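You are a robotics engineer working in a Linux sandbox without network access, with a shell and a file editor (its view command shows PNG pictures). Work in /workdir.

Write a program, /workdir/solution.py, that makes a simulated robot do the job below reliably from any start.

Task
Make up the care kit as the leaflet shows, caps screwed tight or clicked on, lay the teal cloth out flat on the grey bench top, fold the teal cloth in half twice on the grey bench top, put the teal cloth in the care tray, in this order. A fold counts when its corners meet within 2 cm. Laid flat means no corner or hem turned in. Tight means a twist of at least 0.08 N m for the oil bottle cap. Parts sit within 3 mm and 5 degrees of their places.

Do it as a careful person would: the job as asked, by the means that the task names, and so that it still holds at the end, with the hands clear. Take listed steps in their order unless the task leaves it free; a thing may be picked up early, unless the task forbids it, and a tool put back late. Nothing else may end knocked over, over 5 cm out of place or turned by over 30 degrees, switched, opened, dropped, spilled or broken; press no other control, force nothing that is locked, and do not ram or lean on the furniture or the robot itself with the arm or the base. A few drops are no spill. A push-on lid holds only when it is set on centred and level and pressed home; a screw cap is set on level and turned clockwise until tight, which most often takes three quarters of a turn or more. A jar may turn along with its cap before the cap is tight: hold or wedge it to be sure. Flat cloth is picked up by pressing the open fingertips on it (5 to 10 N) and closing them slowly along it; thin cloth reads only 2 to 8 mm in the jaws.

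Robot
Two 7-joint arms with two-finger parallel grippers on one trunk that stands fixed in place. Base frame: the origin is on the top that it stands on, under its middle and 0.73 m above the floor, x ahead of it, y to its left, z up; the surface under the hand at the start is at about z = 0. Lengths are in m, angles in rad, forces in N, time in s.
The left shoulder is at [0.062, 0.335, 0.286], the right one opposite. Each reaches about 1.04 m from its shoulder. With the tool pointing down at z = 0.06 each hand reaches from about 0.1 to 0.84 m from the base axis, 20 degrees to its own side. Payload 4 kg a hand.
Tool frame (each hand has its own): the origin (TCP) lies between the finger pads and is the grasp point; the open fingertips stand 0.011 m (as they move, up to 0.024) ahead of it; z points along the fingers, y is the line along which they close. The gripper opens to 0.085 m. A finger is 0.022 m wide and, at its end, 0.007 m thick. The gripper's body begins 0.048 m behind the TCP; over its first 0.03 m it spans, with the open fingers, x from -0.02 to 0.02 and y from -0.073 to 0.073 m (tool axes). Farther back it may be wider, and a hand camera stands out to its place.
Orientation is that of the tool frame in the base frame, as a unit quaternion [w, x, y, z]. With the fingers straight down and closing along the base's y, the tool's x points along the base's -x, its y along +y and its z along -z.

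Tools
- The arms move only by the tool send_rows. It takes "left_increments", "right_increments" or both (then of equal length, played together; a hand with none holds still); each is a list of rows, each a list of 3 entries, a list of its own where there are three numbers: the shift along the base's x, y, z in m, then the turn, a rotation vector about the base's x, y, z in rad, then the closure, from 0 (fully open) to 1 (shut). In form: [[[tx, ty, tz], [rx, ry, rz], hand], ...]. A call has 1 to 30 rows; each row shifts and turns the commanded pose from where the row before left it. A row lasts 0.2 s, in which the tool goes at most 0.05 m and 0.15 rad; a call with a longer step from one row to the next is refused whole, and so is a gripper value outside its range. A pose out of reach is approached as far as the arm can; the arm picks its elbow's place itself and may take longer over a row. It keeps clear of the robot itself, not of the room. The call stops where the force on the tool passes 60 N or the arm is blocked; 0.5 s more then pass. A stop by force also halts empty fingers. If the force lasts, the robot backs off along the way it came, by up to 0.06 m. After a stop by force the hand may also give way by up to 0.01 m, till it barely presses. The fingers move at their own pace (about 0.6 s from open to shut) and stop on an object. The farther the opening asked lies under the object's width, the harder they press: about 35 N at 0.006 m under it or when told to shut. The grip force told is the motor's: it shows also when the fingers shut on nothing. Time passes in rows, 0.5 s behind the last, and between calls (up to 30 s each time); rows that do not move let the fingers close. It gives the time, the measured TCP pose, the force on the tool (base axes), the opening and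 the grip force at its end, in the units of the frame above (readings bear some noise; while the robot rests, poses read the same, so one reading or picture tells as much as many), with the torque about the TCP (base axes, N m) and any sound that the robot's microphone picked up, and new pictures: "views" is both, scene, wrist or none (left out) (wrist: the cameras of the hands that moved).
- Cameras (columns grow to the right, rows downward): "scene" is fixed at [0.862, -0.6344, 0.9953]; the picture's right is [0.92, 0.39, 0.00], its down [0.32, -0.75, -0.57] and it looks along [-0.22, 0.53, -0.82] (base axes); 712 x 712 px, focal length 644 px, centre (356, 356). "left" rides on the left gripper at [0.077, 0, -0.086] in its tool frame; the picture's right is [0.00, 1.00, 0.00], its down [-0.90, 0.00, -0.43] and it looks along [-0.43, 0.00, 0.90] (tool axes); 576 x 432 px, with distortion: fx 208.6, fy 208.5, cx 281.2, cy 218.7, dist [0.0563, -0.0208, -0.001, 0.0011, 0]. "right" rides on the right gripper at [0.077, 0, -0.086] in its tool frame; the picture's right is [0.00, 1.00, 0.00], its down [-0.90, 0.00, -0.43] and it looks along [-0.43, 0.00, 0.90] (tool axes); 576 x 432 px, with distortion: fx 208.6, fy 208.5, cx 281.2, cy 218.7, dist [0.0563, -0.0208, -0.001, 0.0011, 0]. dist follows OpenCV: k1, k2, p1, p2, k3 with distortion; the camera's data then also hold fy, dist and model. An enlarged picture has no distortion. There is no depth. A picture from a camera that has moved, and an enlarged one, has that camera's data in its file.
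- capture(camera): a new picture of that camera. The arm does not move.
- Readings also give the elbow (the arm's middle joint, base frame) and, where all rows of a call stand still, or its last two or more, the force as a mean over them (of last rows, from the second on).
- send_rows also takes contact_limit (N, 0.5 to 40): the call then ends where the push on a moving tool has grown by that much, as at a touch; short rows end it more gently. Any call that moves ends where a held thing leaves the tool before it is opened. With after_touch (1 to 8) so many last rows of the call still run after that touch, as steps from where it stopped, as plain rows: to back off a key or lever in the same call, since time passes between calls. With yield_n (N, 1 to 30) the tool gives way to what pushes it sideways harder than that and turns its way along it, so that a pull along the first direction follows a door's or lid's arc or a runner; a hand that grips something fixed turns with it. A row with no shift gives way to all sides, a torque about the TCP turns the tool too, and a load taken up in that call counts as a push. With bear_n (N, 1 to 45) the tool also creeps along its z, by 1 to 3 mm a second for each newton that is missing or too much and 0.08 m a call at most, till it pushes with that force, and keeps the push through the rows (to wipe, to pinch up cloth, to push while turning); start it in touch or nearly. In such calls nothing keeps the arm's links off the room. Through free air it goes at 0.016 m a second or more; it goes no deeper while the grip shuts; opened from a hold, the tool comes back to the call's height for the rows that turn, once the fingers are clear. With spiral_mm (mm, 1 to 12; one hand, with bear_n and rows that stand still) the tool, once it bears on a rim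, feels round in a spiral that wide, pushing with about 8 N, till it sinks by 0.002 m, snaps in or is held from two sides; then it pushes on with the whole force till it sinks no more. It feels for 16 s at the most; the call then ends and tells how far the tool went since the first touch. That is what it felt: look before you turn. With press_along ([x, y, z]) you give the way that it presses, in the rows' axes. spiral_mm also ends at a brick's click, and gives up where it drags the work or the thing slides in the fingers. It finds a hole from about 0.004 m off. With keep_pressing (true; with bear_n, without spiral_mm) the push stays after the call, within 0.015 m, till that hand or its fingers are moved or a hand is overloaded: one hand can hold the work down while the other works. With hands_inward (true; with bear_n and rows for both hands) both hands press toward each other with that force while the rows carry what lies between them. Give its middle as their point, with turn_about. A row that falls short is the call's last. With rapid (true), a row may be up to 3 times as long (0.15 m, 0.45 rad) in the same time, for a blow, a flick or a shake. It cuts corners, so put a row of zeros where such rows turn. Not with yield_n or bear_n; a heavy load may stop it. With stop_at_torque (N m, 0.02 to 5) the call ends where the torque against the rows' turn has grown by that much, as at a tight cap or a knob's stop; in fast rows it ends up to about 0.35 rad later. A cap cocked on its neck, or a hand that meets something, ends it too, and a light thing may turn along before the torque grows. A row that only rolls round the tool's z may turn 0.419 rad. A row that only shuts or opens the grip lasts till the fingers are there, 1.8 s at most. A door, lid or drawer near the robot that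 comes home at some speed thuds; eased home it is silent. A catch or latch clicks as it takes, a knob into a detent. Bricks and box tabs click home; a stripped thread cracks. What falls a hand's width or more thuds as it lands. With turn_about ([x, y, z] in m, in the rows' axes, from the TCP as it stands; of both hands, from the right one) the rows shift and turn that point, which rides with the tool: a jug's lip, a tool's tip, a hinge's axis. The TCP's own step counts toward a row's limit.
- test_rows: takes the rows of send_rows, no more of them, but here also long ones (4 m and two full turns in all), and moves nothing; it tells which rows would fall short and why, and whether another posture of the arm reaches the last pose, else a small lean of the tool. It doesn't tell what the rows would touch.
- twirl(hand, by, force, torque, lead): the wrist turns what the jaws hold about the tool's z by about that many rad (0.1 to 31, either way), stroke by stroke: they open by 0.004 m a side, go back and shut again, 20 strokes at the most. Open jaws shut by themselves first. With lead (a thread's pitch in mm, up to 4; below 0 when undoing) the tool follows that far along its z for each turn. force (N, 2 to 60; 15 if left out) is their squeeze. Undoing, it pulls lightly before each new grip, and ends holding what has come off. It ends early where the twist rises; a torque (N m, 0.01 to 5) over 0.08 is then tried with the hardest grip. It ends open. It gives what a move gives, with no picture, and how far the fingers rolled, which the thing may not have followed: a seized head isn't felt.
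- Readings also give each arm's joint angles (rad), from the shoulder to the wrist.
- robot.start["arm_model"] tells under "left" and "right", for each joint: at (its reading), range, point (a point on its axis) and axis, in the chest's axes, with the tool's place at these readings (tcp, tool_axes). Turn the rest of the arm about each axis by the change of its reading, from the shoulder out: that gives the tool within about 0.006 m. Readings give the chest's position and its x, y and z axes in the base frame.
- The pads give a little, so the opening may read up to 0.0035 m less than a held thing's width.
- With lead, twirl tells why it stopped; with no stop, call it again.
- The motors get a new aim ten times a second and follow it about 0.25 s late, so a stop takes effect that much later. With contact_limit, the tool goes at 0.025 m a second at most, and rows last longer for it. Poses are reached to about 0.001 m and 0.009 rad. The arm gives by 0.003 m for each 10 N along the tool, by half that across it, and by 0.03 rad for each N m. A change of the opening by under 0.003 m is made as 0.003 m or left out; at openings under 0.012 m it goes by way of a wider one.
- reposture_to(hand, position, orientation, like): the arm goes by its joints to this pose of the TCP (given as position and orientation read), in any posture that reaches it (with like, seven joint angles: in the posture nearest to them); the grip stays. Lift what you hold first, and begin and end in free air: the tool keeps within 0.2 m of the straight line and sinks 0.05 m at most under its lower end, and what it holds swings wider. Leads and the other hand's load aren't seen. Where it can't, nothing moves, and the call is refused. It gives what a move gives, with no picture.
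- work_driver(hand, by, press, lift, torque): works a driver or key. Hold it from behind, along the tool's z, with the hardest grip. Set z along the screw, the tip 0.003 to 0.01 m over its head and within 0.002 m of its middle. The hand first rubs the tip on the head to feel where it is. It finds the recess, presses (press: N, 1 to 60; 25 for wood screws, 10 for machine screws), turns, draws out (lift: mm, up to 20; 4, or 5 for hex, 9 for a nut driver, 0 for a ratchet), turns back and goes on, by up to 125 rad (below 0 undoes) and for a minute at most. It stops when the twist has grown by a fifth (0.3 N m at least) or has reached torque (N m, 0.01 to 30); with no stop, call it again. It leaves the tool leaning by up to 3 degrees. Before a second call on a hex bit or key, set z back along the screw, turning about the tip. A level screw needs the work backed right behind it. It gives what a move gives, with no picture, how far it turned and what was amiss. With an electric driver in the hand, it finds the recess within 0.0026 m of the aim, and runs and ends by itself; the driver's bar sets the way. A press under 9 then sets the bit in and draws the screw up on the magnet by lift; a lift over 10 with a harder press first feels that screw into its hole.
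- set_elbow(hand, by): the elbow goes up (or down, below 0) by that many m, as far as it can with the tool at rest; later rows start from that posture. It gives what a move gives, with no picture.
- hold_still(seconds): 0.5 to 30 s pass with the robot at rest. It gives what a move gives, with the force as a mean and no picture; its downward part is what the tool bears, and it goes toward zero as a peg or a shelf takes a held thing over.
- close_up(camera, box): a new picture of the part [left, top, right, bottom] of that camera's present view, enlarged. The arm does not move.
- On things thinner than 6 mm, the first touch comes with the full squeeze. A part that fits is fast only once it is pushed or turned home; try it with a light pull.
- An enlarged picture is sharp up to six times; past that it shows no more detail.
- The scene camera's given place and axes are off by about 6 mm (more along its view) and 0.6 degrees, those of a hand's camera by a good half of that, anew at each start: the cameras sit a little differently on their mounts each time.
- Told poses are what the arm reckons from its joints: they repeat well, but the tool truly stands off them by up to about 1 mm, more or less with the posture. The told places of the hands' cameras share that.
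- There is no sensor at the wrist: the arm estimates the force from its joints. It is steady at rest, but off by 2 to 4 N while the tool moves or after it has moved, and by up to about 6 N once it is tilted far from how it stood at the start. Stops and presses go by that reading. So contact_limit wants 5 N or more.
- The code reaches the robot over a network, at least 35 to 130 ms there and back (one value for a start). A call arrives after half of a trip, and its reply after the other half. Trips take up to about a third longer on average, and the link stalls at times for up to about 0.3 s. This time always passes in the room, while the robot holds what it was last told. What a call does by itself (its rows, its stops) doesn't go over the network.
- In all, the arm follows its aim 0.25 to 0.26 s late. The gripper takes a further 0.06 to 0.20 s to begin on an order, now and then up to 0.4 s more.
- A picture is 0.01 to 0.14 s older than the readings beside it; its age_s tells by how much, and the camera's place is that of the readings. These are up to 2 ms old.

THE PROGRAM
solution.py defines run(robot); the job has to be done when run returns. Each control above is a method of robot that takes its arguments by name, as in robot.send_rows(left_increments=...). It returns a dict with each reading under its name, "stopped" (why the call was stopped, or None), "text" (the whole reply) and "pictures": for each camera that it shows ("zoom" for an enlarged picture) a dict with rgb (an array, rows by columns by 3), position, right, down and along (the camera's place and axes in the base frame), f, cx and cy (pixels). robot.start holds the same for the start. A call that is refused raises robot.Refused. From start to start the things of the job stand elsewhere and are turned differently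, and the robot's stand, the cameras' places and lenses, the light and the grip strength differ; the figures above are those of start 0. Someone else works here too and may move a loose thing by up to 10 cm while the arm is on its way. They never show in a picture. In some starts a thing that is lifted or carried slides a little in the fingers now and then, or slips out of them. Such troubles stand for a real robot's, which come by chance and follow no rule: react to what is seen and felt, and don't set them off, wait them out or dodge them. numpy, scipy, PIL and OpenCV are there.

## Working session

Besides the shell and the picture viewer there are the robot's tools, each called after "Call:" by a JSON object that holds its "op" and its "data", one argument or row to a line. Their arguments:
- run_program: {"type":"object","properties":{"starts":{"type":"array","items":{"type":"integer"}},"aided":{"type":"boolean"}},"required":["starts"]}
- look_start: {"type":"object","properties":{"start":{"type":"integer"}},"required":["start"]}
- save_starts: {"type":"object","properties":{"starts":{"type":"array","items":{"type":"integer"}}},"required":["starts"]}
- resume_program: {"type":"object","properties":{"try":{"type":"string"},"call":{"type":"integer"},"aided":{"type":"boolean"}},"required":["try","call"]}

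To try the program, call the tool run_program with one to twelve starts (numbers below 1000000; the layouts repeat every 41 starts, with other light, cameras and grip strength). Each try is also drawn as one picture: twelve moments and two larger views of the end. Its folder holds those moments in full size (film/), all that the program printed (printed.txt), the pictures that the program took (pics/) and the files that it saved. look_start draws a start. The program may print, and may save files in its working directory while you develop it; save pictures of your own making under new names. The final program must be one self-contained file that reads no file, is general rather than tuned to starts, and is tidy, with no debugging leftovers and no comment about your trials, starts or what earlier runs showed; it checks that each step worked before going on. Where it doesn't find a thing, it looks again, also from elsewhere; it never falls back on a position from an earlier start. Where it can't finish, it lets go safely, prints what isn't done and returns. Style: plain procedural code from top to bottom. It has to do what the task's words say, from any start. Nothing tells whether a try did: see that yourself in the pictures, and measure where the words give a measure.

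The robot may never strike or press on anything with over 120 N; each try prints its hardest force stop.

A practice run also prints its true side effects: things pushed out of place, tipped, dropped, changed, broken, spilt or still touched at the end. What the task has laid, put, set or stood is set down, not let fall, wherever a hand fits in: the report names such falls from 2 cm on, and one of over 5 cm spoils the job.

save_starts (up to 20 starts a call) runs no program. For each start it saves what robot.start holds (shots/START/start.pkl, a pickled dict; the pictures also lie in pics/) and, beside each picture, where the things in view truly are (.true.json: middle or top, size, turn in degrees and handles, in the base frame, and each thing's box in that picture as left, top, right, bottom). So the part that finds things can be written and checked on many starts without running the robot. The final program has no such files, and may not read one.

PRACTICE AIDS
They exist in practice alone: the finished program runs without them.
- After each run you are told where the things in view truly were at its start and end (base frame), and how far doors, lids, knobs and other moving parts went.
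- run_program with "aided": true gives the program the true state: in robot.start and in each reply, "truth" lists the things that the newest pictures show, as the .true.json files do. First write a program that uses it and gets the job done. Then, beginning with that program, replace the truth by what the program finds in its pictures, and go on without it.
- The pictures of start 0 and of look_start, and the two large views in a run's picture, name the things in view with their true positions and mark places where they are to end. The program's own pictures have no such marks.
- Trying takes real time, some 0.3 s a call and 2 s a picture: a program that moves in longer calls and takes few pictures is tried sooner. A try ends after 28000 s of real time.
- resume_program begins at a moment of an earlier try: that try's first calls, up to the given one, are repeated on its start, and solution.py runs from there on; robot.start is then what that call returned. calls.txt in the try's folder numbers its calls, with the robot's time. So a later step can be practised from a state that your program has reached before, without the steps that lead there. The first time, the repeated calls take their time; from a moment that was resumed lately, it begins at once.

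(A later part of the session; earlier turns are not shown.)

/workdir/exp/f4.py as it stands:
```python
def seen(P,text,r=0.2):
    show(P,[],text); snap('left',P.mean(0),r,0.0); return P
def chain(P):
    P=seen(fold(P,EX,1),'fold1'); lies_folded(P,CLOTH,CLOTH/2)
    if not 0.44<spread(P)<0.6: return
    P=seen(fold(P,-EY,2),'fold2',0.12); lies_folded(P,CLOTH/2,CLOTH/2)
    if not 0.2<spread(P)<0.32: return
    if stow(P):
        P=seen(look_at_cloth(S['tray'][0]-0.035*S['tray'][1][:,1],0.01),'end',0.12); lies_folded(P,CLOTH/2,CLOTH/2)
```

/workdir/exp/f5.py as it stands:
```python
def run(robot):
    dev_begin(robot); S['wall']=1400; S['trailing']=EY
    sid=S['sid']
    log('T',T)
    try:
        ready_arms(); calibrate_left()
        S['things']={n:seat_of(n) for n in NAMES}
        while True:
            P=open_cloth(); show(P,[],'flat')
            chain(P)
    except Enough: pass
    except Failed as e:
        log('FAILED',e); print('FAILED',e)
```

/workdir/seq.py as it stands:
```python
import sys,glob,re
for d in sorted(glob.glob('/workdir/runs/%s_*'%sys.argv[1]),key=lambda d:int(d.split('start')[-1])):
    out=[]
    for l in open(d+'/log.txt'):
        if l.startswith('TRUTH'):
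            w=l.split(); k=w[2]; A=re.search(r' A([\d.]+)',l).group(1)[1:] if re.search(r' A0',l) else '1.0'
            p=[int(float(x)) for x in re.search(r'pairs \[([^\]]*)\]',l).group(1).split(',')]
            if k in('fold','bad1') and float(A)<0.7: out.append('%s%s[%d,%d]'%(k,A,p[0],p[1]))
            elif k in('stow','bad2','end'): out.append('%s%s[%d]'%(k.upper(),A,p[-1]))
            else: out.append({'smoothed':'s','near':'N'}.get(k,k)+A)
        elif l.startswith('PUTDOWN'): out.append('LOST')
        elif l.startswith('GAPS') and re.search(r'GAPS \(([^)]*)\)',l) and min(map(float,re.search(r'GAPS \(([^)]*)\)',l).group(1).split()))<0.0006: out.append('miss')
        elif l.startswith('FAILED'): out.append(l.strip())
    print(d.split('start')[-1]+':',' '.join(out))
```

```bash
cd /workdir && cp -r src tmp/src_036; ls; wc -l src/*.py exp/f4.py exp/f5.py; python3 seq.py 036 | cut -c1-260 | head -120
```

```text
build.sh
clampstat.py
cz.py
exp
fl.sh
flapstat.py
foldline.py
fs.py
hang.py
hs.py
kk.py
kl.sh
kv.py
lay.py
lay2.py
lg.sh
mkset.py
mm.py
mock.py
mockc.py
mockf.py
mockk.py
mv.py
pics
plans.py
runs
seq.py
sheet.py
shots
solution.py
src
start0
tmp
tools.py
vs.py
zc.py
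   304 src/a_core.py
   121 src/b_sight.py
   305 src/b_things.py
   466 src/bb_kit.py
   512 src/c_cloth.py
   252 src/d_fold.py
    85 src/z_dev.py
     9 exp/f4.py
    13 exp/f5.py
  2067 total
4: ends.24 scr.27 one.28 ends.27 hem.38 scr.83 N.93 brushed.93 s.94 s.94 s.94 s.95 s.96 flat.96 slid1.96 fold1.50 slid2.49 slid2.50 fold2.26 slid4.26 slid4.26 END.23[85] one.24
5: one.25 ends.30 scr.27 one.30 ends.33 hem.46 scr.85 scr.85 N.83 brushed.88 scr.88 N.92 brushed.93 s.90 s.93 scr.93
6: ends.19 ends.23 one.25 ends.28 scr.33 scr.71 N.95 brushed.95 s.96 s.97 s.98 s.97 s.98 flat.98 slid1.95 slid1.94 fold1.50 slid2.50 slid2.50 slid2.50 fold2.25 slid4.25 slid4.25 END.26[34] one.27
7: ends.22 scr.37 hem.68 N.94 s.96 s.96 s.96 s.98 flat.98 slid1.97 fold1.49 slid2.49 slid2.50 slid2.49 fold2.25 slid4.25 END.23[10] one.24 ends.23 one.22 ends.29
9: ends.20 hem.60 N.95 s.95 s.97 s.98 s.97 s.98 s.98 flat.98 slid1.98 fold1.49 slid2.49 slid2.49 fold2.25 slid4.26 slid4.25 END.24[29] one.25 ends.35 hem.25 scr.47
10: ends.19 ends.25 ends.25 one.28 ends.31 scr.27 one.27 ends.34 scr.60
11: ends.21 ends.19 one.22 ends.29 hem.35 scr.77 N.92 brushed.94 s.96 s.96 s.97 s.97 s.97 s.97 flat.97 slid1.97 fold1.52 slid2.52 slid2.52 fold2.27 slid4.27 slid4.27 slid4.26 END.30[147] one.31
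12: ends.18 hem.34 scr.63 N.95 brushed.95 s.96 s.96 s.97 s.97 s.97 flat.97 slid1.95 fold1.49 slid2.49 slid2.48 slid2.48 fold2.24 slid4.25 END.24[16] one.25 ends.43 hem.41
13: one.16 ends.25 scr.36 hem.39 scr.44 hem.41 scr.55 N.96 brushed.97 s.97 s.98 s.98 s.98 flat.98 slid1.97 fold1.51 slid2.50 slid2.51 fold2.27 slid4.26 END.26[31] one.26
19: ends.21 ends.23 one.24 ends.31 hem.28 scr.66 N.94 brushed.95 s.96 s.98 s.97 s.98 flat.98 slid1.98 fold1.50 slid2.51 slid2.50 slid2.50 fold2.26 slid4.26 slid4.26 END.24[45] one.25
25: ends.22 ends.20 hem.40 N.90 brushed.93 scr.93 N.97 s.98 s.99 s.99 flat.99 slid1.98 fold1.50 slid2.50 slid2.50 fold2.25 slid4.25 miss missed.24 slid4.25 END.26[37] one.27 ends.20
29: one.24 ends.23 scr.33 hem.64 N.97 brushed.97 s.98 s.97 s.98 flat.98 slid1.97 fold1.50 slid2.50 slid2.50 fold2.26 slid4.26 END.24[25] one.25 one.20 one.24
```

```bash
cd /workdir && cat src/d_fold.py
```

```text
# ---------------------------------------------------------------- folding and stowing the cloth

T = dict(over={1: vec(0.016, 0.019), 2: vec(0.017, 0.022), 4: vec(0.019, 0.027)}, x=vec(0.0155, 0.0175), bite=vec(0.018, 0.022), slant=vec(0.62, 0.8),
         mid=1.05, end=0.65, roll0=0.2, roll1=2.85, deep=vec(0.02, 0.028), land=0.011, gap=0.06, short=0.008)
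SIDES = np.array([[1], [-1]])
ROLLS = vec(0, np.pi)


def corners_from(P, ahead):
    """The outline's near corners and its far ones, each left and right."""
    K = four_sides(P)[0]
    K = np.roll(K, 2 - np.argmax((K + np.roll(K, 1, 0)) @ ahead), 0)
    outs = [unit(unit(K[k] - K[k - 1]) + unit(K[k] - K[k - 3])) for k in range(4)]
    C = np.array([P[np.argmax(P @ out)] + 0.002 * out for out in outs])
    return C[[3, 0]], C[[2, 1]]


def slide(far, goal, marks, gap):
    """Presses on the cloth and draws it till the side with these corners runs along y, with its middle at goal.

    marks: for each hand, how far behind that side and how far to the left it presses.
    """
    ahead = unit(np.cross(far[0] - far[1], EZ))
    turn, depth = -bearing(ahead), np.mean([back for back, _ in marks.values()])
    first, last = far.mean(0) - depth * ahead, goal - depth * EX
    arms = {h: rot(-EZ * turn) @ vec(depth - back, left, 0) for h, (back, left) in marks.items()}
    closing = arms.get("left", np.cross(EZ, ahead))
    yaws = {h: easy_yaw(h, first + arm, closing, turn, last + rot(EZ * turn) @ arm, 0.1 * EX) for h, arm in arms.items()}

    def poses(t):
        outs = {h: rot(EZ * t * turn) @ arm for h, arm in arms.items()}
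        return {h: tips_at(h, first + t * (last - first) + out + 0.003 * EZ, yaws[h] + t * turn, gap,
                           making_way(h, unit(out), yaws[h] + t * turn)) for h, out in outs.items()}
    trace("SLIDE", np.degrees(turn), first, last, [(fits(poses(t)), len(marks) > 1 and arms_apart(poses(t)), lean_of(poses(t))) for t in (0, 0.5, 1)], np.degrees(list(yaws.values())))
    if not fits(poses(0)) or "left" not in marks and not done(go("left", vec(0.45, 0.4, 0.33))):
        return False
    if done(move(*way_onto(poses(0)))):
        move({"rows": 3}, *[{**poses(t), "speed": 0.075} for t in (0.25, 0.5, 0.75, 1)], {"rows": 1}, bear_n=5)
    lift_off(marks)
    return True


def from_the_side(h, p, slant, roll, gap=0.0, way=EX):
    """The pose of a hand that comes in from its side at a slant, rolled about its axis, with its lower fingertip at p.

    It leans as far as the reach needs, and as it takes to keep the left arm above the leaflet.
    """
    out = SIDE_OF[h] * np.cross(EZ, way)
    z, up = -out * np.sin(slant) - EZ * np.cos(slant), EZ * np.sin(slant) - out * np.cos(slant)
    x = way * np.cos(roll) + up * np.sin(roll)
    for lean in np.arange(0, 0.5, 0.01):
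        R = rot(lean * unit(np.cross(z, EX))) @ np.column_stack([x, np.cross(z, x), z])
        tcp = p + np.sign(R[2, 1]) * R[:, 1] * gap / 2 - reach_of_tips(gap) * R[:, 2]
        if arm_span(h, tcp, R) < min(0.697, 0.523 + 0.58 * (tcp - 0.31 * R[:, 2])[2] + (h == "right")):
            break
    return tcp, R, gap


def both(points, slant, rolls, gap=0.0, speed=0.12, way=EX):
    """A leg that brings the lower fingertips of the left and the right hand to these points."""
    each = zip(HANDS, points, slant * np.ones(2), rolls * np.ones(2))
    return {"speed": speed, "direct": True, **{h: from_the_side(h, p, s, roll, gap, way) for h, p, s, roll in each}}


def points_of(h, legs):
    return np.array([leg[h][0] + hand_points(leg[h][2]) @ leg[h][1].T for leg in legs])


def folding(first, last):
    """Legs that take the fingertips over in an arc, and legs that then let go and draw the fingers out."""
    arc = ((0.09, 0.03, 0.6), (0.25, 0.064, 1.1), (0.41, 0.101, 1.4), (0.52, 0.11, 1.6), (0.63, 0.09, 1.8), (0.79, 0.05, 2.15),
           (0.92, 0.018, 2.55), (1, 0, T["roll1"]))
    over = [both(first + t * (last - first) + height * (EZ - 0.03 * EY * SIDES),
                 np.interp(t, (0, 0.25, 0.7, 1), (0.75, T["mid"], T["mid"], T["end"])), ROLLS + roll) for t, height, roll in arc]
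    out = [both(last + aside * EY * SIDES + z * EZ, T["end"], ROLLS + T["roll1"], 0.02, speed)
           for aside, z, speed in (*[(0, 0, 0.12)] * 3, (0.035, 0.003, 0.06), (0.035, 0.09, 0.2))]
    return over, out


def left_limit():
    """How far to the left the cloth may lie, for the left hand to have room beside the tray as it folds."""
    def clearance(y):
        over, out = folding(*(vec(x, y - 0.02, 0.01) * np.ones((2, 1)) for x in (EDGE + 0.015, EDGE + 0.015 - CLOTH)))
        return min(0.006, room(np.vstack(points_of("left", over + out)), ["bench"]))
    return max(min(0.06, free_middle()[1] + 0.16) - np.arange(0, 0.09, 0.01), key=clearance)


def over_the_edge(P, ahead, layers, lengths):
    """Slides the cloth till the side that faces ahead just overhangs the bench's front edge.

    Gives its near corners then and its far ones, or None if it won't go there.
    """
    limit, over = left_limit(), T["over"][layers]
    for _ in range(5):
        near, far = corners_from(P, ahead)
        seen = far[:, 0] - EDGE
        far = np.array([b + np.clip(length - norm(b - a), 0, 0.014) * unit(b - a) for a, b, length in zip(near, far, lengths)])
        excess, goal = far[:, 0] - EDGE - over, vec(EDGE + over.mean(), limit - norm(far[0] - far[1]) / 2, 0)
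        trace("EDGE", goal, near, far, seen, excess)
        if ahead[0] > 0.9 and -0.04 < far[0, 1] - limit < 0.01:
            if -0.004 < excess.min() and excess.max() < 0.005:
                rim = P[abs(P[:, 0] - EDGE + 0.005) < 0.01, 1]
                return near, np.column_stack([far[:, 0], (rim.max(), rim.min()), (0, 0)])
            goal[1] = far[:, 1].mean()
        back = 0.065 if excess.mean() < 0 else lengths.mean() - 0.065
        far -= np.outer(over - over.mean(), unit((far - near).sum(0)))
        if layers == 1:
            slid = slide(far, goal, dict(left=(back, 0.122), right=(back, -0.122)), 0.0)
        elif layers == 2 and abs(bearing((far - near).sum(0))) > 0.25:
            goal = vec(free_middle()[0] + CLOTH / 2, max(goal[1], -0.02), 0)
            slid = slide(far, goal, dict(right=(0.055, 0), left=(0.238, 0)), 0.06)
        else:
            slid = slide(far, goal, dict(right=(back, 0)), OPEN)
        if not slid:
            break
        P, ahead = look_at_cloth(goal - EX * lengths.mean() / 2), EX
        show(P, [], "slid%d" % layers)
    return None


def scooping(points, rolls):
    """Legs that set the hands down beside the corners, legs that scoop these up as the hands shut, and legs that back out."""
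    def leg(aside, z, gap=T["gap"], speed=0.05):
        return both(points + (aside * SIDES.T).T * EY + np.outer(z * np.ones(2), EZ), T["slant"], rolls + T["roll0"], gap, speed)
    entry, deep = T["bite"] * (1 - np.sin(T["slant"])), -0.003 - T["deep"]
    beside = [both(points + vec(-0.06, 0, 0.18) + 0.1 * EY * SIDES, T["slant"], 1.25 * rolls + T["roll0"], T["gap"], 0.24),
              leg(0.05, 0.04, speed=0.2), leg(0.05, deep, speed=0.09)]
    under = [leg(entry, deep, speed=0.06), leg(entry, -0.003 - T["bite"] * np.cos(T["slant"])), leg(0, 0, speed=0.04)]
    shut = [leg(0, 0, gap) for gap in (*np.linspace(T["gap"], 0.015, 6)[1:], 0)]
    return beside, under + shut, [leg(0.05, -0.004, 0.04), *beside[1::-1]]


def take_corners(far, rolls):
    """Takes the overhanging corners by their faces: a finger slips in under each and lifts it as the hand shuts.

    Gives the places of these fingertips, or None with both hands empty and clear.
    """
    points = np.column_stack([EDGE + T["x"], far[:, 1] - T["bite"] * SIDES[:, 0], (0.003, 0.003)])
    beside, scoop, out = scooping(points, rolls)
    trace("CLAMP", points, [arm_span(h, *beside[2][h][:2]) for h in HANDS])
    taken = done(move(*beside[:2]))
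    if taken:
        raise_elbow()
        taken = done(move(beside[2], {}))
        trace("ELBOW", S["left"]["elbow"], S["left"]["force"], S["right"]["force"])
    for h in HANDS[::-1]:
        steps = [{h: leg[h], "speed": leg["speed"]} for leg in scoop]
        taken = taken and done(move(*steps, {"rows": 3})) and holds(h)
    trace("GAPS", [S[h]["gap"] for h in HANDS], [S[h]["force"] for h in HANDS])
    trace("stage", "clamped", points.mean(0), np.ptp(points[:, 1]) / 2 + 0.06)
    if taken:
        return points
    move({**{h: (None, None, 0.04) for h in HANDS}, "rows": 3}, *out)
    return None


def at_the_corners(P, ahead, layers, rolls):
    """Brings the side that faces ahead over the edge and takes its corners; gives the near ones, these and the fingertips."""
    lengths = np.linalg.norm(np.subtract(*corners_from(P, ahead)), axis=1) - 0.002
    for _ in range(3):
        corners = over_the_edge(P, ahead, layers, lengths)
        if corners is None:
            break
        points = take_corners(corners[1], rolls)
        if points is not None:
            return *corners, points
        P, ahead = look_at_cloth(corners[1].mean(0) - EX * lengths.mean() / 2), EX
        show(P, [], "missed")
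    return None


def carry(legs):
    """Plays legs with the cloth in both hands, and tells whether they still have it."""
    return done(move(*legs)) and all(map(holds, HANDS))


def near_corners(near):
    """The corners that still lie on the bench, as the left hand sees them in the middle of a fold; the scoop draws them along."""
    P = outline(snap("left", near.mean(0), np.ptp(near[:, 1]) / 2 + 0.05, 0.0), near.mean(0), 0.003)
    if P is None:
        return near
    outs = (SIDES * EY - EX) / np.sqrt(2)
    seen = np.array([P[np.argmax(P @ out - (np.linalg.norm(P - p, axis=1) > 0.04))] + 0.002 * out for p, out in zip(near, outs)])
    trace("NEAR", seen, seen - near)
    return np.where(np.linalg.norm(seen - near, axis=1, keepdims=True) < 0.025, seen, near)


def fold(P, ahead, layers):
    """Folds the side that faces ahead over onto the opposite one, and gives the outline then."""
    taken = at_the_corners(P, ahead, layers, ROLLS)
    if taken:
        near, far, first = taken
        offset = (far - first) * (1, -1, 0) + vec(T["short"], 0.004, T["land"] + 0.002 * layers) - 0.001 * EY * SIDES
        over, out = folding(first, near + offset)
        trace("FOLD", first, near + offset, [room(np.vstack(points_of(h, over + out)), ["bench"]) for h in HANDS])
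        if carry(over[:4] + [{"rows": 2}]):
            near = near_corners(near)
            trace("stage", "hang", (first + near).mean(0) / 2 + 0.05 * EZ, 0.2)
            over, out = folding(first, near + offset)
            if carry(over[4:]):
                trace("stage", "laid", near.mean(0) + 0.05 * EX, 0.2)
        move(*out)
        S["trailing"] = -EX
    return look_at_cloth()


def ways_in(reach, half):
    """Legs that lay the folded cloth, which hangs so far from the hands, into the tray's compartment; the easiest first."""
    (c, R), ways = S["tray"], []
    path = ((reach - 0.05, reach + 0.05, 1.45, 0.0), (reach + 0.006, reach + 0.035, 1.45, 0.0), (reach - 0.015, reach - 0.02, 1.2, 0.0),
            (0.045, 0.04, 0.8, 0.0), (0.012, 0.012, 0.45, 0.0), (0, 0, 0.3, 0.0), (0, 0, 0.3, 0.016))
    for way, *slants in itertools.product((R[:, 0], R[:, 1], -R[:, 0], -R[:, 1]), *[(0.65, 0.55, 0.42, 0.3)] * 2):
        if way[0] > 0.3:
            ends = c + R @ vec(0, -0.036, 0.02) + (reach - CLOTH / 4 - 0.004) * way + half * SIDES * np.cross(EZ, way)
            legs = [both(ends - back * way + z * EZ, np.maximum(slants, 0.55 * roll), roll, gap, 0.14, way) for back, z, roll, gap in path]
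            hands = [points_of(h, legs[1:]) for h in HANDS]
            apart = np.linalg.norm(hands[0][2:, :, None] - hands[1][2:, None], axis=3).min()
            spans = [arm_span(h, *legs[-1][h][:2]) for h in HANDS]
            skew = sum(abs(legs[-1][h][1][:, 2] @ way) for h in HANDS)
            cost = skew - sum(slants) + 500 * max(0, 0.003 - room(np.vstack(hands).reshape(-1, 3))) + 200 * max(0, 0.012 - apart)
            ways.append((cost + 50 * max(0, max(spans) - 0.69), legs, slants, bearing(way), room(np.vstack(hands).reshape(-1, 3)), apart, skew))
    ways = sorted(ways, key=lambda way: way[0])
    trace("WAYSIN", [w[:1] + w[2:] for w in ways[:2]])
    return [way[1] for way in ways]


def drawn_back(leg, by, speed):
    return {"speed": speed, **{h: (leg[h][0] - by * leg[h][1][:, 2],) for h in HANDS}}


def stow(P):
    """Lifts the folded cloth by two corners, one of them with all its loose ends, and lays it into the tray."""
    taken = at_the_corners(P, -EY, 4, 0)
    if not taken:
        return False
    near, _, first = taken
    lift = [both(first - back * EX + z * EZ, slant, roll)
            for back, z, slant, roll in ((0.02, 0.035, 0.7, 0.8), (0.08, 0.11, 0.8, 1.3), (0.11, 0.18, 0.8, 1.45))]
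    options = ways_in((first - near)[:, 0].mean(), norm(first[0] - first[1]) / 2 - 0.002)
    legs = next((legs for legs in options[:6] if reachable(*lift[1:], *legs[1:6:2])), options[0])
    if not carry(lift):
        move(*lift[::-1], both(first - 0.05 * EX + 0.01 * EZ, T["slant"], T["roll0"]), {h: (None, None, 0.03) for h in HANDS})
        lift_off(HANDS)
        return False
    laid = carry(legs[:2] + [{"rows": 3}])
    trace("stage", "hang", S["tray"][0] + 0.07 * EZ, 0.18)
    laid = carry(legs[2:6]) and laid
    trace("stage", "laid", S["tray"][0], 0.16)
    move(legs[6], {"rows": 2}, drawn_back(legs[6], 0.04, 0.06), drawn_back(legs[6], 0.12, 0.2))
    return laid
```

```bash
cd /workdir && cat src/c_cloth.py
```

```text
# ---------------------------------------------------------------- seeing the cloth

CLOTH = 0.293
EDGE = 0.739


def free_middle():
    """The middle of the bench between the leaflet, the front edge and the tray."""
    c, R = S["tray"]
    return vec(0.548, min(-0.03, (c + np.vstack(TRAY_PIECES) @ R.T)[:, 1].min() - 0.19), 0)


def outline(v, centre, z):
    """The cloth's outline, counterclockwise with a point every millimetre."""
    mask, _ = plan_view(v, centre, 0.45, z, image=tinted(v, "cloth"))
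    mask = cv2.morphologyEx((mask > 0.5).astype(np.uint8), cv2.MORPH_CLOSE, np.ones((5, 5), np.uint8))
    contours, _ = cv2.findContours(mask, cv2.RETR_EXTERNAL, cv2.CHAIN_APPROX_NONE)
    if not contours or max(map(cv2.contourArea, contours)) < 3000:
        return None
    P = (max(contours, key=cv2.contourArea)[:, 0, ::-1] + 0.5) * 0.001 - 0.45 + centre[:2]
    P = ndimage.gaussian_filter1d(P if spread(P) > 0 else P[::-1], 1.2, axis=0, mode="wrap")
    way = np.r_[0, np.cumsum(np.linalg.norm(np.roll(P, -1, 0) - P, axis=1))]
    steps = np.arange(0, way[-1], 0.001)
    S["dbg"] = v
    return np.column_stack([np.interp(steps, way[:-1], P[:, 0]), np.interp(steps, way[:-1], P[:, 1]), 0 * steps])


def spread(P):
    """The share of the open cloth's area that an outline encloses."""
    return float(np.sum(P[:, 0] * np.roll(P[:, 1], -1) - P[:, 1] * np.roll(P[:, 0], -1))) / 2 / CLOTH ** 2


def part_hands():
    """Takes each hand to its own side, one at a time; by the joints where the straight way is barred."""
    for h in ("right", "left", "right"):
        if not done(go(h, vec(0.45, 0.45 * SIDE_OF[h], 0.33), down(-np.pi))):
            by_joints(h)


def look_at_cloth(centre=None, z=0.003):
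    """The outline from above; looks again from elsewhere while the cloth is not wholly in view."""
    centre = free_middle() if centre is None else centre
    for shift in (0.25, -0.15, 0.4, 0):
        R = down(-np.pi, -0.11)
        p = hand_for_eye("left", vec(min(centre[0] + 0.025, 0.59), centre[1], 0.43), R)
        legs = ({h: (at(S[h]["p"], max(S[h]["p"][2], 0.2)), None, OPEN) for h in HANDS},
                {"left": (p, leaned("left", p, R, span=0.7)), "right": (vec(0.42, -0.45, 0.28), down(-np.pi))})
        if not done(move(*legs)):
            part_hands()
            move(legs[1])
        v = snap("left", centre, 0.29, 0.0)
        P = outline(v, centre, z)
        if P is not None and in_picture(v, project(v, P), 6).all():
            return P
        centre = free_middle() + shift * EY if P is None else P.mean(0)
    raise Failed("the cloth was not found")


def turning(P, reach):
    before, after = P - np.roll(P, reach, 0), np.roll(P, -reach, 0) - P
    return np.arctan2(np.cross(before, after)[:, 2], (before * after).sum(1))


def vertices(P):
    turn = turning(P, 10) + turning(P, 22)
    return np.flatnonzero((turn == ndimage.maximum_filter1d(turn, 31, mode="wrap")) & (turn > 1.1))


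def inward(P, i):
    return unit(unit(P[i - 40] - P[i]) + unit(P[(i + 40) % len(P)] - P[i]))


def four_sides(P):
    """Fits four straight sides to an outline. Gives their corners, counterclockwise, and how far it strays from them."""
    u = heading(np.radians(cv2.minAreaRect((P[:, :2] * 1000).astype(np.float32))[2]))
    w = np.cross(EZ, u)
    ends = [int(np.argmax(P @ d)) for d in (u + w, w - u, -u - w, u - w)]
    normals, offsets = [], []
    for i, j in zip(ends, ends[1:] + ends[:1]):
        side = P[(i + np.arange((j - i) % len(P) + 2)) % len(P), :2]
        dx, dy, x, y = cv2.fitLine((1000 * side).astype(np.float32), cv2.DIST_L1, 0, 0.01, 0.01)[:, 0]
        normal = vec(dy, -dx) * np.sign(vec(dx, dy) @ (side[-1] - side[0]))
        normals.append(normal)
        offsets.append(normal @ vec(x, y) / 1000)
    normals, offsets = np.array(normals), np.array(offsets)
    K = np.array([at(np.linalg.lstsq(normals[[k - 1, k]], offsets[[k - 1, k]], rcond=None)[0], 0) for k in range(4)])
    return K, float(abs((P[:, :2] @ normals.T - offsets).max(1)).max())


def sides_of(K):
    return np.linalg.norm(np.roll(K, -1, 0) - K, axis=1)


def lies_flat(P, slack):
    """Whether the outline has the open cloth's sides and corners, but for so much."""
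    K, stray = four_sides(P)
    cut = np.linalg.norm(P[:, None] - K, axis=2).min(0)
    trace("FLAT", slack, spread(P), sides_of(K), cut, stray)
    return sides_of(K).min() > CLOTH - 0.004 - slack and cut.max() < 0.75 * slack and stray < 0.005 + 0.5 * slack


def lies_folded(P, length, width):
    """Whether the outline is a clean oblong of this size: a layer that lies askew would stick out of it."""
    K, stray = four_sides(P)
    over = np.sort(sides_of(K)) - (width, width, length, length)
    trace("FOLDED", spread(P), over, stray, np.linalg.norm(P[:, None] - K, axis=2).min(0))
    return -0.014 < over.min() and over.max() < 0.013 and stray < 0.009


def hems(P, trailing):
    """Scored pairs of the outline's vertices, the likeliest ends of a hem first: sharp, square, a hem apart and trailing."""
    found, corners = [], vertices(P)
    sharp, skew = np.minimum(turning(P, 8), 1.4), abs(turning(P, 20) - 1.5)
    behind = ((P @ trailing).max() - P @ trailing) / np.ptp(P @ trailing)
    for i, j in itertools.permutations(corners, 2):
        run = (i + np.arange((j - i) % len(P) + 1)) % len(P)
        if 0.13 < norm(P[j] - P[i]) < CLOTH + 0.015 and len(run) < 420:
            bulge = np.ptp(P[run] @ np.cross(EZ, unit(P[j] - P[i])))
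            passed = sum(max(0, sharp[k] - 0.8) for k in corners if k in run[1:-1])
            score = 1.9 * sharp[[i, j]].min() - 0.8 * skew[[i, j]].sum() - 1.4 * behind[[i, j]].min() - 17 * bulge
            found.append((score - 0.01 * abs(len(run) - 1000 * CLOTH) - 0.4 * passed, i, j))
    return [hem for hem in sorted(found, reverse=True) if hem[0] > -1.5]


def well_on(P, p, step, closing, bite):
    """Steps on from p till both fingertips stand on the cloth; gives that place and the line to close along."""
    contour = (1000 * P[:, :2]).astype(np.float32)

    def depth(q):
        fingers = [1000 * (q + side * closing * (bite / 2 + 0.0035))[:2] for side in (-1, 1)]
        return min(7, *(cv2.pointPolygonTest(contour, tuple(finger), True) for finger in fingers))
    return max((p + t * step for t in np.arange(0, 0.055, 0.001)), key=depth), closing


# ---------------------------------------------------------------- handling the cloth

def tips(h):
    return S[h]["p"] + reach_of_tips(S[h]["gap"]) * S[h]["R"][:, 2]


def holds(h):
    return 0.0006 < S[h]["gap"] < 0.02


def yaw_range(h, p):
    """The yaws that the last wrist joint allows at p, with some room."""
    middle = bearing(p - shoulder(h)) - np.pi * SIDE_OF[h]
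    return middle - 2.72, middle + 2.72


def tips_at(h, p, yaw, gap=0.0, lean=0 * EZ, level=True):
    """The pose with the fingertips at p, leaned as asked and as the reach needs; level keeps the fingers at one height."""
    R = rot(lean) @ down(np.clip(yaw, *yaw_range(h, p)))
    R = leaned(h, p + 0.02 * EZ, R, R[:, 1] if level else None, 0.675)
    return p + EZ * 0.011 * abs(R[2, 0]) - reach_of_tips(gap) * R[:, 2], R, gap


def easy_yaw(h, p, closing, turn=0.0, later=None, outward=0 * EZ):
    """Of the two yaws that close the fingers along a line, the one that suits the wrist now and after a turn."""
    def cost(yaw):
        over = [abs(a - np.clip(a, *yaw_range(h, q))) for a, q in ((yaw, p), (yaw + turn, p if later is None else later))]
        return 2 * over[0] + over[1] + heading(yaw) @ outward
    return min(bearing(closing) + np.pi * np.arange(-3.5, 4), key=cost)


def making_way(h, out, yaw, splay=0.0):
    """A lean round the closing line that splays a hand from its fellow, and takes the nearer one out of the other arm's way."""
    across = heading(yaw + np.pi / 2)
    return across * ((np.cross(EZ, out) * splay - 0.3 * SIDE_OF[h] * EX * min(out[0], 0) ** 2) @ across)


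def fits(poses):
    """Whether hands in these poses are over the bench, in reach and clear of the things and of each other."""
    points = [p + 0.005 * EZ + hand_points(gap) @ R.T for p, R, gap in poses.values()]
    if len(points) == 2 and np.linalg.norm(points[0][:, None] - points[1], axis=2).min() < 0.02:
        return False
    if max(hand[:12, 0].max() for hand in points) > EDGE:
        return False
    return room(np.vstack(points), ["bench"]) > 0.006 and all(arm_span(h, p, R) < 0.695 for h, (p, R, _) in poses.items())


def arms_apart(poses):
    """How far, seen from above, either wrist keeps from the other arm."""
    wrists = {h: p - 0.31 * R[:, 2] for h, (p, R, _) in poses.items()}
    return min(np.linalg.norm((np.linspace(shoulder(h), wrists[h], 40) - wrists[other])[:, :2], axis=1).min()
               for h, other in (HANDS, HANDS[::-1]))


def lean_of(poses):
    return max(np.arccos(-R[2, 2]) for _, R, _ in poses.values())


def handy(poses):
    """Whether both hands can work the cloth in these poses: about upright, and with their arms apart."""
    return lean_of(poses) < 0.45 and arms_apart(poses) > 0.095 and fits(poses)


def way_onto(poses):
    """Legs that turn the hands while they are high and well apart, and then set them down."""
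    return [{h: (p + vec(0, 0.08 * SIDE_OF[h], 0.17), R, gap) for h, (p, R, gap) in poses.items()},
            {h: (p + 0.07 * EZ, R, gap) for h, (p, R, gap) in poses.items()}, poses]


def raise_elbow():
    """Keeps the left upper arm above the leaflet."""
    note(S["robot"].set_elbow(hand="left", by=0.15))


def lift_off(hands):
    move({h: (S[h]["p"] + 0.08 * EZ,) for h in hands}, {h: (S[h]["p"] + vec(0, 0.05 * SIDE_OF[h], 0.19),) for h in hands})


def unpinch(slides, gap):
    """Opens the fingers while they press and slide, so that they smooth the pleats out, and lifts off."""
    move({**{h: () for h in slides}, "rows": 2},
         {**{h: (S[h]["p"] + slide, None, gap) for h, slide in slides.items()}, "rows": round(gap / 0.008), "ease": True},
         {"rows": 1}, bear_n=5)
    lift_off(slides)


def pinch(poses, slides, force=7):
    """Presses the open fingers on the cloth, shuts them slowly as the hands slide, and lets go unless each then holds."""
    if not done(move(*way_onto(poses))):
        return False
    bite = max(gap for _, _, gap in poses.values())
    steps = [{h: (p + slides[h] * (1 - gap / bite), None, gap) for h, (p, _, _) in poses.items()}
             for gap in (*np.linspace(bite, 0.015, round(bite / 0.006 - 1.5)), 0)]
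    move({"rows": 3}, *steps, {"rows": 2}, bear_n=force)
    pressed = {h: (S[h]["p"] + 0.002 * EZ,) for h in poses}
    move({h: (S[h]["p"] + 0.014 * EZ,) for h in poses}, {"rows": 1})
    trace("GAPS", [S[h]["gap"] for h in poses], [S[h]["force"] for h in poses], bite, force)
    if all(map(holds, poses)):
        return True
    move(pressed)
    unpinch({h: -slide for h, slide in slides.items()}, bite)
    return False


def laying(way, end, length, run_up=0.056):
    """A way to lay so much hanging cloth down, and the pinches' path for it as points and speeds."""
    steps = ((length + run_up, length + 0.026, 0.12), (length - 0.03 + run_up / 2, length - 0.029, 0.24),
             (0.045 + run_up / 7, 0.042, 0.18), (0.013, 0.012, 0.14) if length < 0.2 else (-0.002, 0.026, 0.14), (0, 0, 0.05))
    return way, [(end - back * way + z * EZ, speed) for back, z, speed in steps]


def scraping(y):
    """As laying, but the trailing hem is drawn over the bench's front edge, which turns its curled corners out."""
    steps = ((-0.089, 0.29, 0.15), (0.026, 0.29, 0.12), (0.026, 0.205, 0.12), (-0.119, 0.186, 0.2), (-0.184, 0.123, 0.2),
             (-0.219, 0.045, 0.2), (-0.326, 0.03, 0.14), (-0.324, 0.004, 0.05))
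    return -EX, [(vec(EDGE + x, y, z), speed) for x, z, speed in steps]


def grip_pose(stroke, h, p, turn=0.0, gap=0.0, level=True):
    yaw = stroke["yaws"][h] + turn
    lean = making_way(h, SIDE_OF[h] * heading(stroke["line"] + turn), yaw, stroke["splay"])
    return tips_at(h, p, yaw, gap, lean + stroke["tilt"] * np.cross(EZ, rot(EZ * turn) @ stroke["closings"][h]), level)


def abreast(stroke, middle, share=1.0, speed=0.18):
    """A leg that brings the two pinches either side of middle, with a share of the stroke's turn made."""
    turn, level = share * stroke["turn"], share == 0 or middle[2] < 0.04 and stroke["presses"]
    half = heading(stroke["line"] + turn) * stroke["span"] / 2
    return {"speed": speed, **{h: grip_pose(stroke, h, middle + side * half, turn, 0.0, level) for h, side in SIDE_OF.items()}}


def plan_stroke(holds_on, goals, bite, z=0.003, sided=False, presses=False, tilt=0.0):
    """Plans to pinch the cloth with both hands and lay it down elsewhere, the pinched edge leading.

    holds_on: choices of two grips, each a point and the line to close along, and of the side that is to lead.
    goals: choices of the way to lay it, with the path. sided: the inner fingers stay put as the outer ones close.
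    presses: the fingers are to press as they open again. tilt: the outer fingers stand lower, beside the cloth.
    """
    strokes = []
    for (grips, outer), order, (way, path) in itertools.product(holds_on, (1, -1), goals):
        ends, closings = zip(*grips[::order])
        line, span = np.pi / 2 + wrap(bearing(ends[0] - ends[1]) - np.pi / 2), norm(ends[0] - ends[1])
        outer = heading(line + np.pi / 2) * np.sign(outer @ heading(line + np.pi / 2))
        turn = wrap(bearing(way) - bearing(outer))
        if max(abs(line - np.pi / 2), abs(line + turn - np.pi / 2)) > 2.05:
            continue
        stroke = dict(line=line, turn=turn, way=way, path=path, bite=bite, presses=presses, tilt=tilt,
                      splay=0.09 * (span < 0.17), closings={}, yaws={}, poses={})
        for h, p, closing in zip(HANDS, ends, closings):
            out = SIDE_OF[h] * heading(line)
            later = path[-1][0] + rot(EZ * turn) @ out * span / 2
            stroke["closings"][h] = -closing if closing @ out < -0.3 else closing
            stroke["yaws"][h] = easy_yaw(h, p, closing, turn, later, out * (4 if stroke["splay"] else 0.1))
            stroke["poses"][h] = grip_pose(stroke, h, p + z * EZ, gap=bite)
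        gathered = sum(abs(closing @ heading(line)) for closing in closings) * bite / 2
        share = sided * min(1, max(span - 0.156, 0.002) / (gathered + 1e-6))
        stroke["slides"] = {h: -share * closing * bite / 2 for h, closing in stroke["closings"].items()}
        stroke.update(start=(sum(ends) + sum(stroke["slides"].values())) / 2, gathered=gathered,
                      span=max(span - gathered, min(span, 0.157)) - 0.004)
        if handy(stroke["poses"]):
            lean, apart = lean_of(stroke["poses"]), arms_apart(stroke["poses"])
            strokes.append((abs(turn) + 3 * lean + 0.5 * abs(line + turn - np.pi / 2) + 20 * max(0, 0.15 - apart), stroke))
    for cost, stroke in sorted(strokes, key=lambda s: s[0]):
        marks = [abreast(stroke, at(p, max(p[2], 0.055))) for p, _ in (stroke["path"][1], stroke["path"][-1])]
        if reachable(*way_onto(stroke["poses"]), abreast(stroke, at(stroke["start"], 0.15), 0), *marks):
            trace("STROKE", cost, np.degrees([stroke["line"], stroke["turn"], *stroke["yaws"].values()]).round(), stroke["span"], stroke["way"], len(stroke["path"]))
            return stroke
    if strokes:
        trace("NOSTROKE", len(strokes))
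    return None


def pull_taut(stroke, limit):
    """Draws the hands slowly apart, up to a span or till the cloth is taut, and leaves it just so."""
    for _ in range(4):
        span = norm(tips("left") - tips("right"))
        if span > limit - 0.004 or not all(map(holds, HANDS)):
            break
        before = S["right"]["force"][1] - S["left"]["force"][1]
        rows = int((limit - span) / 0.004) + 1
        move({**{h: (S[h]["p"] + side * EY * (limit - span) / 2,) for h, side in SIDE_OF.items()}, "rows": rows}, contact_limit=3.5)
        if S["right"]["force"][1] - S["left"]["force"][1] > max(before + 2, 3):
            span = norm(tips("left") - tips("right")) - 0.008
            break
    trace("SPAN", stroke["span"], limit, span, S["left"]["force"], S["right"]["force"])
    stroke["span"] = span


def put_down(stroke, back):
    """Ends a stroke that went wrong, where it began or where it was to end, with both hands empty."""
    trace("PUTDOWN", back)
    raise_elbow()
    middle = (tips("left") + tips("right")) / 2
    if back or middle[2] < 0.17 and norm((middle - stroke["start"])[:2]) < 0.015:
        legs = [abreast(stroke, at(stroke["start"], z), 0) for z in (max(middle[2], 0.15 * back), 0.012)]
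    else:
        legs = [abreast(stroke, stroke["path"][-1][0] + 0.012 * EZ)]
    any(done(move(*legs)) for _ in range(3))
    move({h: (None, None, stroke["bite"]) for h in HANDS})
    lift_off(HANDS)


def lift_and_lay(stroke, limit=0.0, over=0.0):
    """Lifts what is pinched, widens it up to a limit and lays it along the stroke's path; tells whether that went through."""
    start, (first, speed), (end, _) = stroke["start"], stroke["path"][0], stroke["path"][-1]
    midway = at(end + 0.55 * (first - end), first[2] + over)
    legs = [abreast(stroke, at(start, z), 0, 0.15) for z in (0.03, min(midway[2], 0.15))]
    legs += [abreast(stroke, at(start + t * (midway - start), midway[2]), t) for t in (0.33, 0.67, 1)]
    if done(move(*legs)) and all(map(holds, HANDS)):
        if limit > stroke["span"]:
            pull_taut(stroke, limit)
        if done(move(abreast(stroke, first, 1, speed), {"rows": 3})) and all(map(holds, HANDS)):
            trace("stage", "hang", at(first, first[2] / 2), first[2] / 2 + 0.1)
            if done(move(*[abreast(stroke, p, 1, speed) for p, speed in stroke["path"][1:]])):
                S["trailing"] = -stroke["way"]
                trace("stage", "laid", end - 0.08 * stroke["way"], 0.2)
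                return True
    put_down(stroke, over > 0)
    return False


# ---------------------------------------------------------------- opening, folding and stowing the cloth

def brush_out(P):
    """Brushes each corner that is turned in outward, with shut fingers just above the cloth; gives the outline then."""
    K = four_sides(P)[0]
    cuts = np.linalg.norm(P[:, None] - K, axis=2).min(0)
    for corner, cut in zip(K[cuts > 0.0065], cuts[cuts > 0.0065]):
        out = unit(corner - K.mean(0))
        for h in HANDS:
            yaw = easy_yaw(h, corner, out)
            first, last = ({h: tips_at(h, corner + way * out + 0.0035 * EZ, yaw)} for way in (-2 * cut - 0.022, 0.004))
            if all(fits(poses) and lean_of(poses) < 0.3 for poses in (first, last)):
                trace("BRUSH", h, corner, cut)
                go(*(("left", vec(0.45, 0.4, 0.33)) if h == "right" else ("right", vec(0.42, -0.45, 0.28))))
                move(*way_onto(first), {**last, "speed": 0.05})
                lift_off([h])
                break
    if cuts.max() > 0.0065:
        P = look_at_cloth()
        show(P, [], "brushed")
    return P


def smooth_out(P):
    """Presses on two corners at a time and draws them apart, as long as a side or a diagonal is short."""
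    tried = []
    for _ in range(6):
        K = four_sides(P)[0]
        C = P[np.linalg.norm(P[:, None] - K, axis=2).argmin(0)]
        if not lies_flat(P, 0.036) or np.linalg.norm(C - K, axis=1).max() > 0.012:
            break
        pulls = [(CLOTH - norm(C[k] - C[k - 1]), k, k - 1) for k in range(4)]
        pulls += [((norm(K[k + 1] - K[k - 1]) - norm(K[k] - K[k + 2])) / 2, k, k + 2) for k in (0, 1)]
        for short, i, j in sorted(pulls, reverse=True):
            mark = np.r_[K[i] + K[j], abs(K[i] - K[j]), 0.3 * np.sign(np.prod((K[i] - K[j])[:2])) * (j - i == 2)]
            if short < 0.006:
                return P
            if sum(norm(mark - other) < 0.1 for other in tried) > (short > 0.012):
                continue
            tried.append(mark)
            poses, outs = smoothing_poses(*(C[k] + 0.02 * unit(K.mean(0) - K[k]) for k in (i, j)))
            trace("SMOOTH", short, i, j, bool(poses))
            if poses and done(move(*way_onto(poses))):
                pull = min(short, 0.03) / 2 + 0.004 * (j - i != 2)
                move({"rows": 2}, {**{h: (S[h]["p"] + out * pull,) for h, out in outs.items()}, "speed": 0.025}, bear_n=5)
                lift_off(HANDS)
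                P = look_at_cloth()
                show(P, [], "smoothed")
                break
        else:
            break
    return P


def smoothing_poses(a, b):
    """Shut fingers on two points, and for each hand the way out from the other."""
    for ends in sorted(((a, b), (b, a)), key=lambda ends: (ends[1] - ends[0]) @ vec(-0.3 * np.sign(a[1] + b[1]), 1, 0)):
        outs = {h: side * unit(ends[0] - ends[1]) for h, side in SIDE_OF.items()}
        yaws = {h: easy_yaw(h, p, outs[h]) for h, p in zip(HANDS, ends)}
        poses = {h: tips_at(h, p + 0.003 * EZ, yaws[h], 0.0, making_way(h, outs[h], yaws[h])) for h, p in zip(HANDS, ends)}
        if outs["left"][1] > -0.45 and handy(poses) and reachable(*way_onto(poses)):
            return poses, outs
    return None, None


def by_one_hand(P, attempt):
    """Hangs the cloth from one of the points that stick out farthest, and draws it out on the free bench."""
    points = sorted(vertices(P), key=lambda k: -norm(P[k] - P.mean(0)) + 0.3 * P[k, 1] + 0.03 * np.sin(attempt * k))
    for k, h in itertools.product([*points, *range(0, len(P), 50)], HANDS[::-1]):
        p, closing = well_on(P, P[k], inward(P, k), inward(P, k), 0.052)
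        poses = {h: tips_at(h, at(p, 0.003 + 0.008 * in_compartment(p)), easy_yaw(h, p, closing), 0.052)}
        if fits(poses):
            break
    else:
        raise Failed("there is no way to take the cloth")
    show(P, [p], "one")
    if h == "right":
        go("left", vec(0.4, 0.55, 0.33))
    if pinch(poses, {h: 0 * EZ}):
        middle, yaw = free_middle() - 0.02 * EX, yaw_of(S[h]["R"])
        yaw = easy_yaw(h, p, S[h]["R"][:, 1], outward=-9 * heading(yaw))
        first, last = (0.17, -0.24) if h == "right" else (-0.2, 0.12)
        move({h: (at(S[h]["p"], 0.25),), "speed": 0.18},
             {h: tips_at(h, middle + vec(0, first, 0.38), yaw, level=False), "speed": 0.18},
             {h: tips_at(h, middle + vec(0, last, 0.015), yaw, level=False), "speed": 0.18})
        go(h, gap=0.04)
        lift_off([h])
        S["trailing"] = -SIDE_OF[h] * EY


def by_the_ends(P, bite):
    """Grips on the far ends of a heap. One keeps well beside the corner there, so that the two flaps hang unequal."""
    few = np.arange(0, len(P), 4)
    far = np.linalg.norm(P[few, None] - P[few], axis=2)
    i, j = sorted(few[list(np.unravel_index(np.argmax(far), far.shape))], key=lambda k: P[k] @ S["trailing"])
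    tip = np.argmax(turning(P, 8) * (np.linalg.norm(P - P[j], axis=1) < 0.08))
    beside = np.argmax(np.linalg.norm(P - P[i], axis=1) * (np.linalg.norm(P - P[tip], axis=1) > 0.07))
    head = well_on(P, P[i], inward(P, i), -inward(P, i), bite)
    goals = [laying(way, free_middle() + 0.098 * way + vec(0, -0.04, 0.004), 0.262, 0.046) for way in (EX, -EX)]
    for k in (beside, j) if turning(P, 8)[tip] > 0.95 else (j,):
        along = unit(P[(k + 20) % len(P)] - P[k - 20])
        into = np.cross(EZ, along)
        for closing in (along, -into) if turning(P, 20)[k] < 0.8 else (-into, along):
            grips = [head, well_on(P, P[k] + 0.015 * into, into, closing, bite)]
            yield [(grips, side * np.cross(P[k] - P[i], EZ)) for side in (1, -1)], goals


def by_a_hem(P, bite, skip):
    """Grips on the ends of the likeliest hems, best closing along the hem and laid over the bench's edge."""
    middle, found, options = free_middle(), hems(P, S["trailing"])[:4], []
    goals = (scraping(middle[1]), 0), (laying(EX, middle + vec(0.133, 0, 0.004), 0.262), 0.4 if spread(P) > 0.7 else 0.1)
    for rank, (score, i, j) in enumerate(found):
        u = unit(P[j] - P[i])
        w = np.cross(EZ, u)
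        ends = [((well_on(P, P[k] + 0.015 * w, d, -d, bite), 0), (well_on(P, P[k] + 0.015 * d, w, -w, bite), 0.25))
                for k, d in ((i, u), (j, -u))]
        for choice in itertools.product(*ends, goals):
            (a, b, goal), costs = zip(*choice)
            options.append((sum(costs) - score + 9 * (rank < skip % len(found)), [([a, b], -w)], [goal]))
    return [option[1:] for option in sorted(options, key=lambda option: option[0])]


def open_cloth():
    """Lifts and lays the cloth by its likeliest hem till it lies flat; gives its outline then."""
    heaped, best, stale, misses = True, 0.0, 0, 0
    for attempt in range(40):
        P = look_at_cloth()
        if lies_flat(P, 0.036):
            show(P, [], "near")
            P = smooth_out(brush_out(P))
            if lies_flat(P, 0.009 + 0.0005 * max(0, attempt - 20)):
                return P
        area = spread(P)
        if not misses:
            best, stale = (area, 0) if area > best + 0.06 else (best, stale + 1)
        heaped = heaped and area < 0.45 or area < 0.25
        bite = 0.052 if heaped else 0.04 + 0.006 * min(misses, 2)
        choices = by_the_ends(P, bite) if heaped else by_a_hem(P, bite, misses // 2)
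        strokes = (plan_stroke(*choice, bite, sided=True, presses=True) for choice in choices)
        stuck = stale > (1 + 2 * (best > 0.7) if area < 0.68 else 5) or misses > 3
        stroke = None if stuck else next(filter(None, strokes), None)
        if not stroke:
            by_one_hand(P, attempt)
            heaped, best, stale, misses = True, 0.0, 0, 0
            continue
        show(P, [p for p, _, _ in stroke["poses"].values()], "ends" if heaped else "hem" if stroke["way"][0] > 0 else "scr")
        if not pinch(stroke["poses"], stroke["slides"]):
            misses += 1
            continue
        limit = CLOTH - 0.03 - 1.75 * stroke["gathered"] if area > 0.7 else 0.3
        stroke["span"] = max(min(0.155, stroke["span"]), min(stroke["span"], limit))
        if lift_and_lay(stroke, limit):
            unpinch({h: rot(EZ * stroke["turn"]) @ d * (bite / 2 + 0.006) for h, d in stroke["closings"].items()}, bite)
        heaped, misses = False, 0
    raise Failed("the cloth would not lie flat")
```

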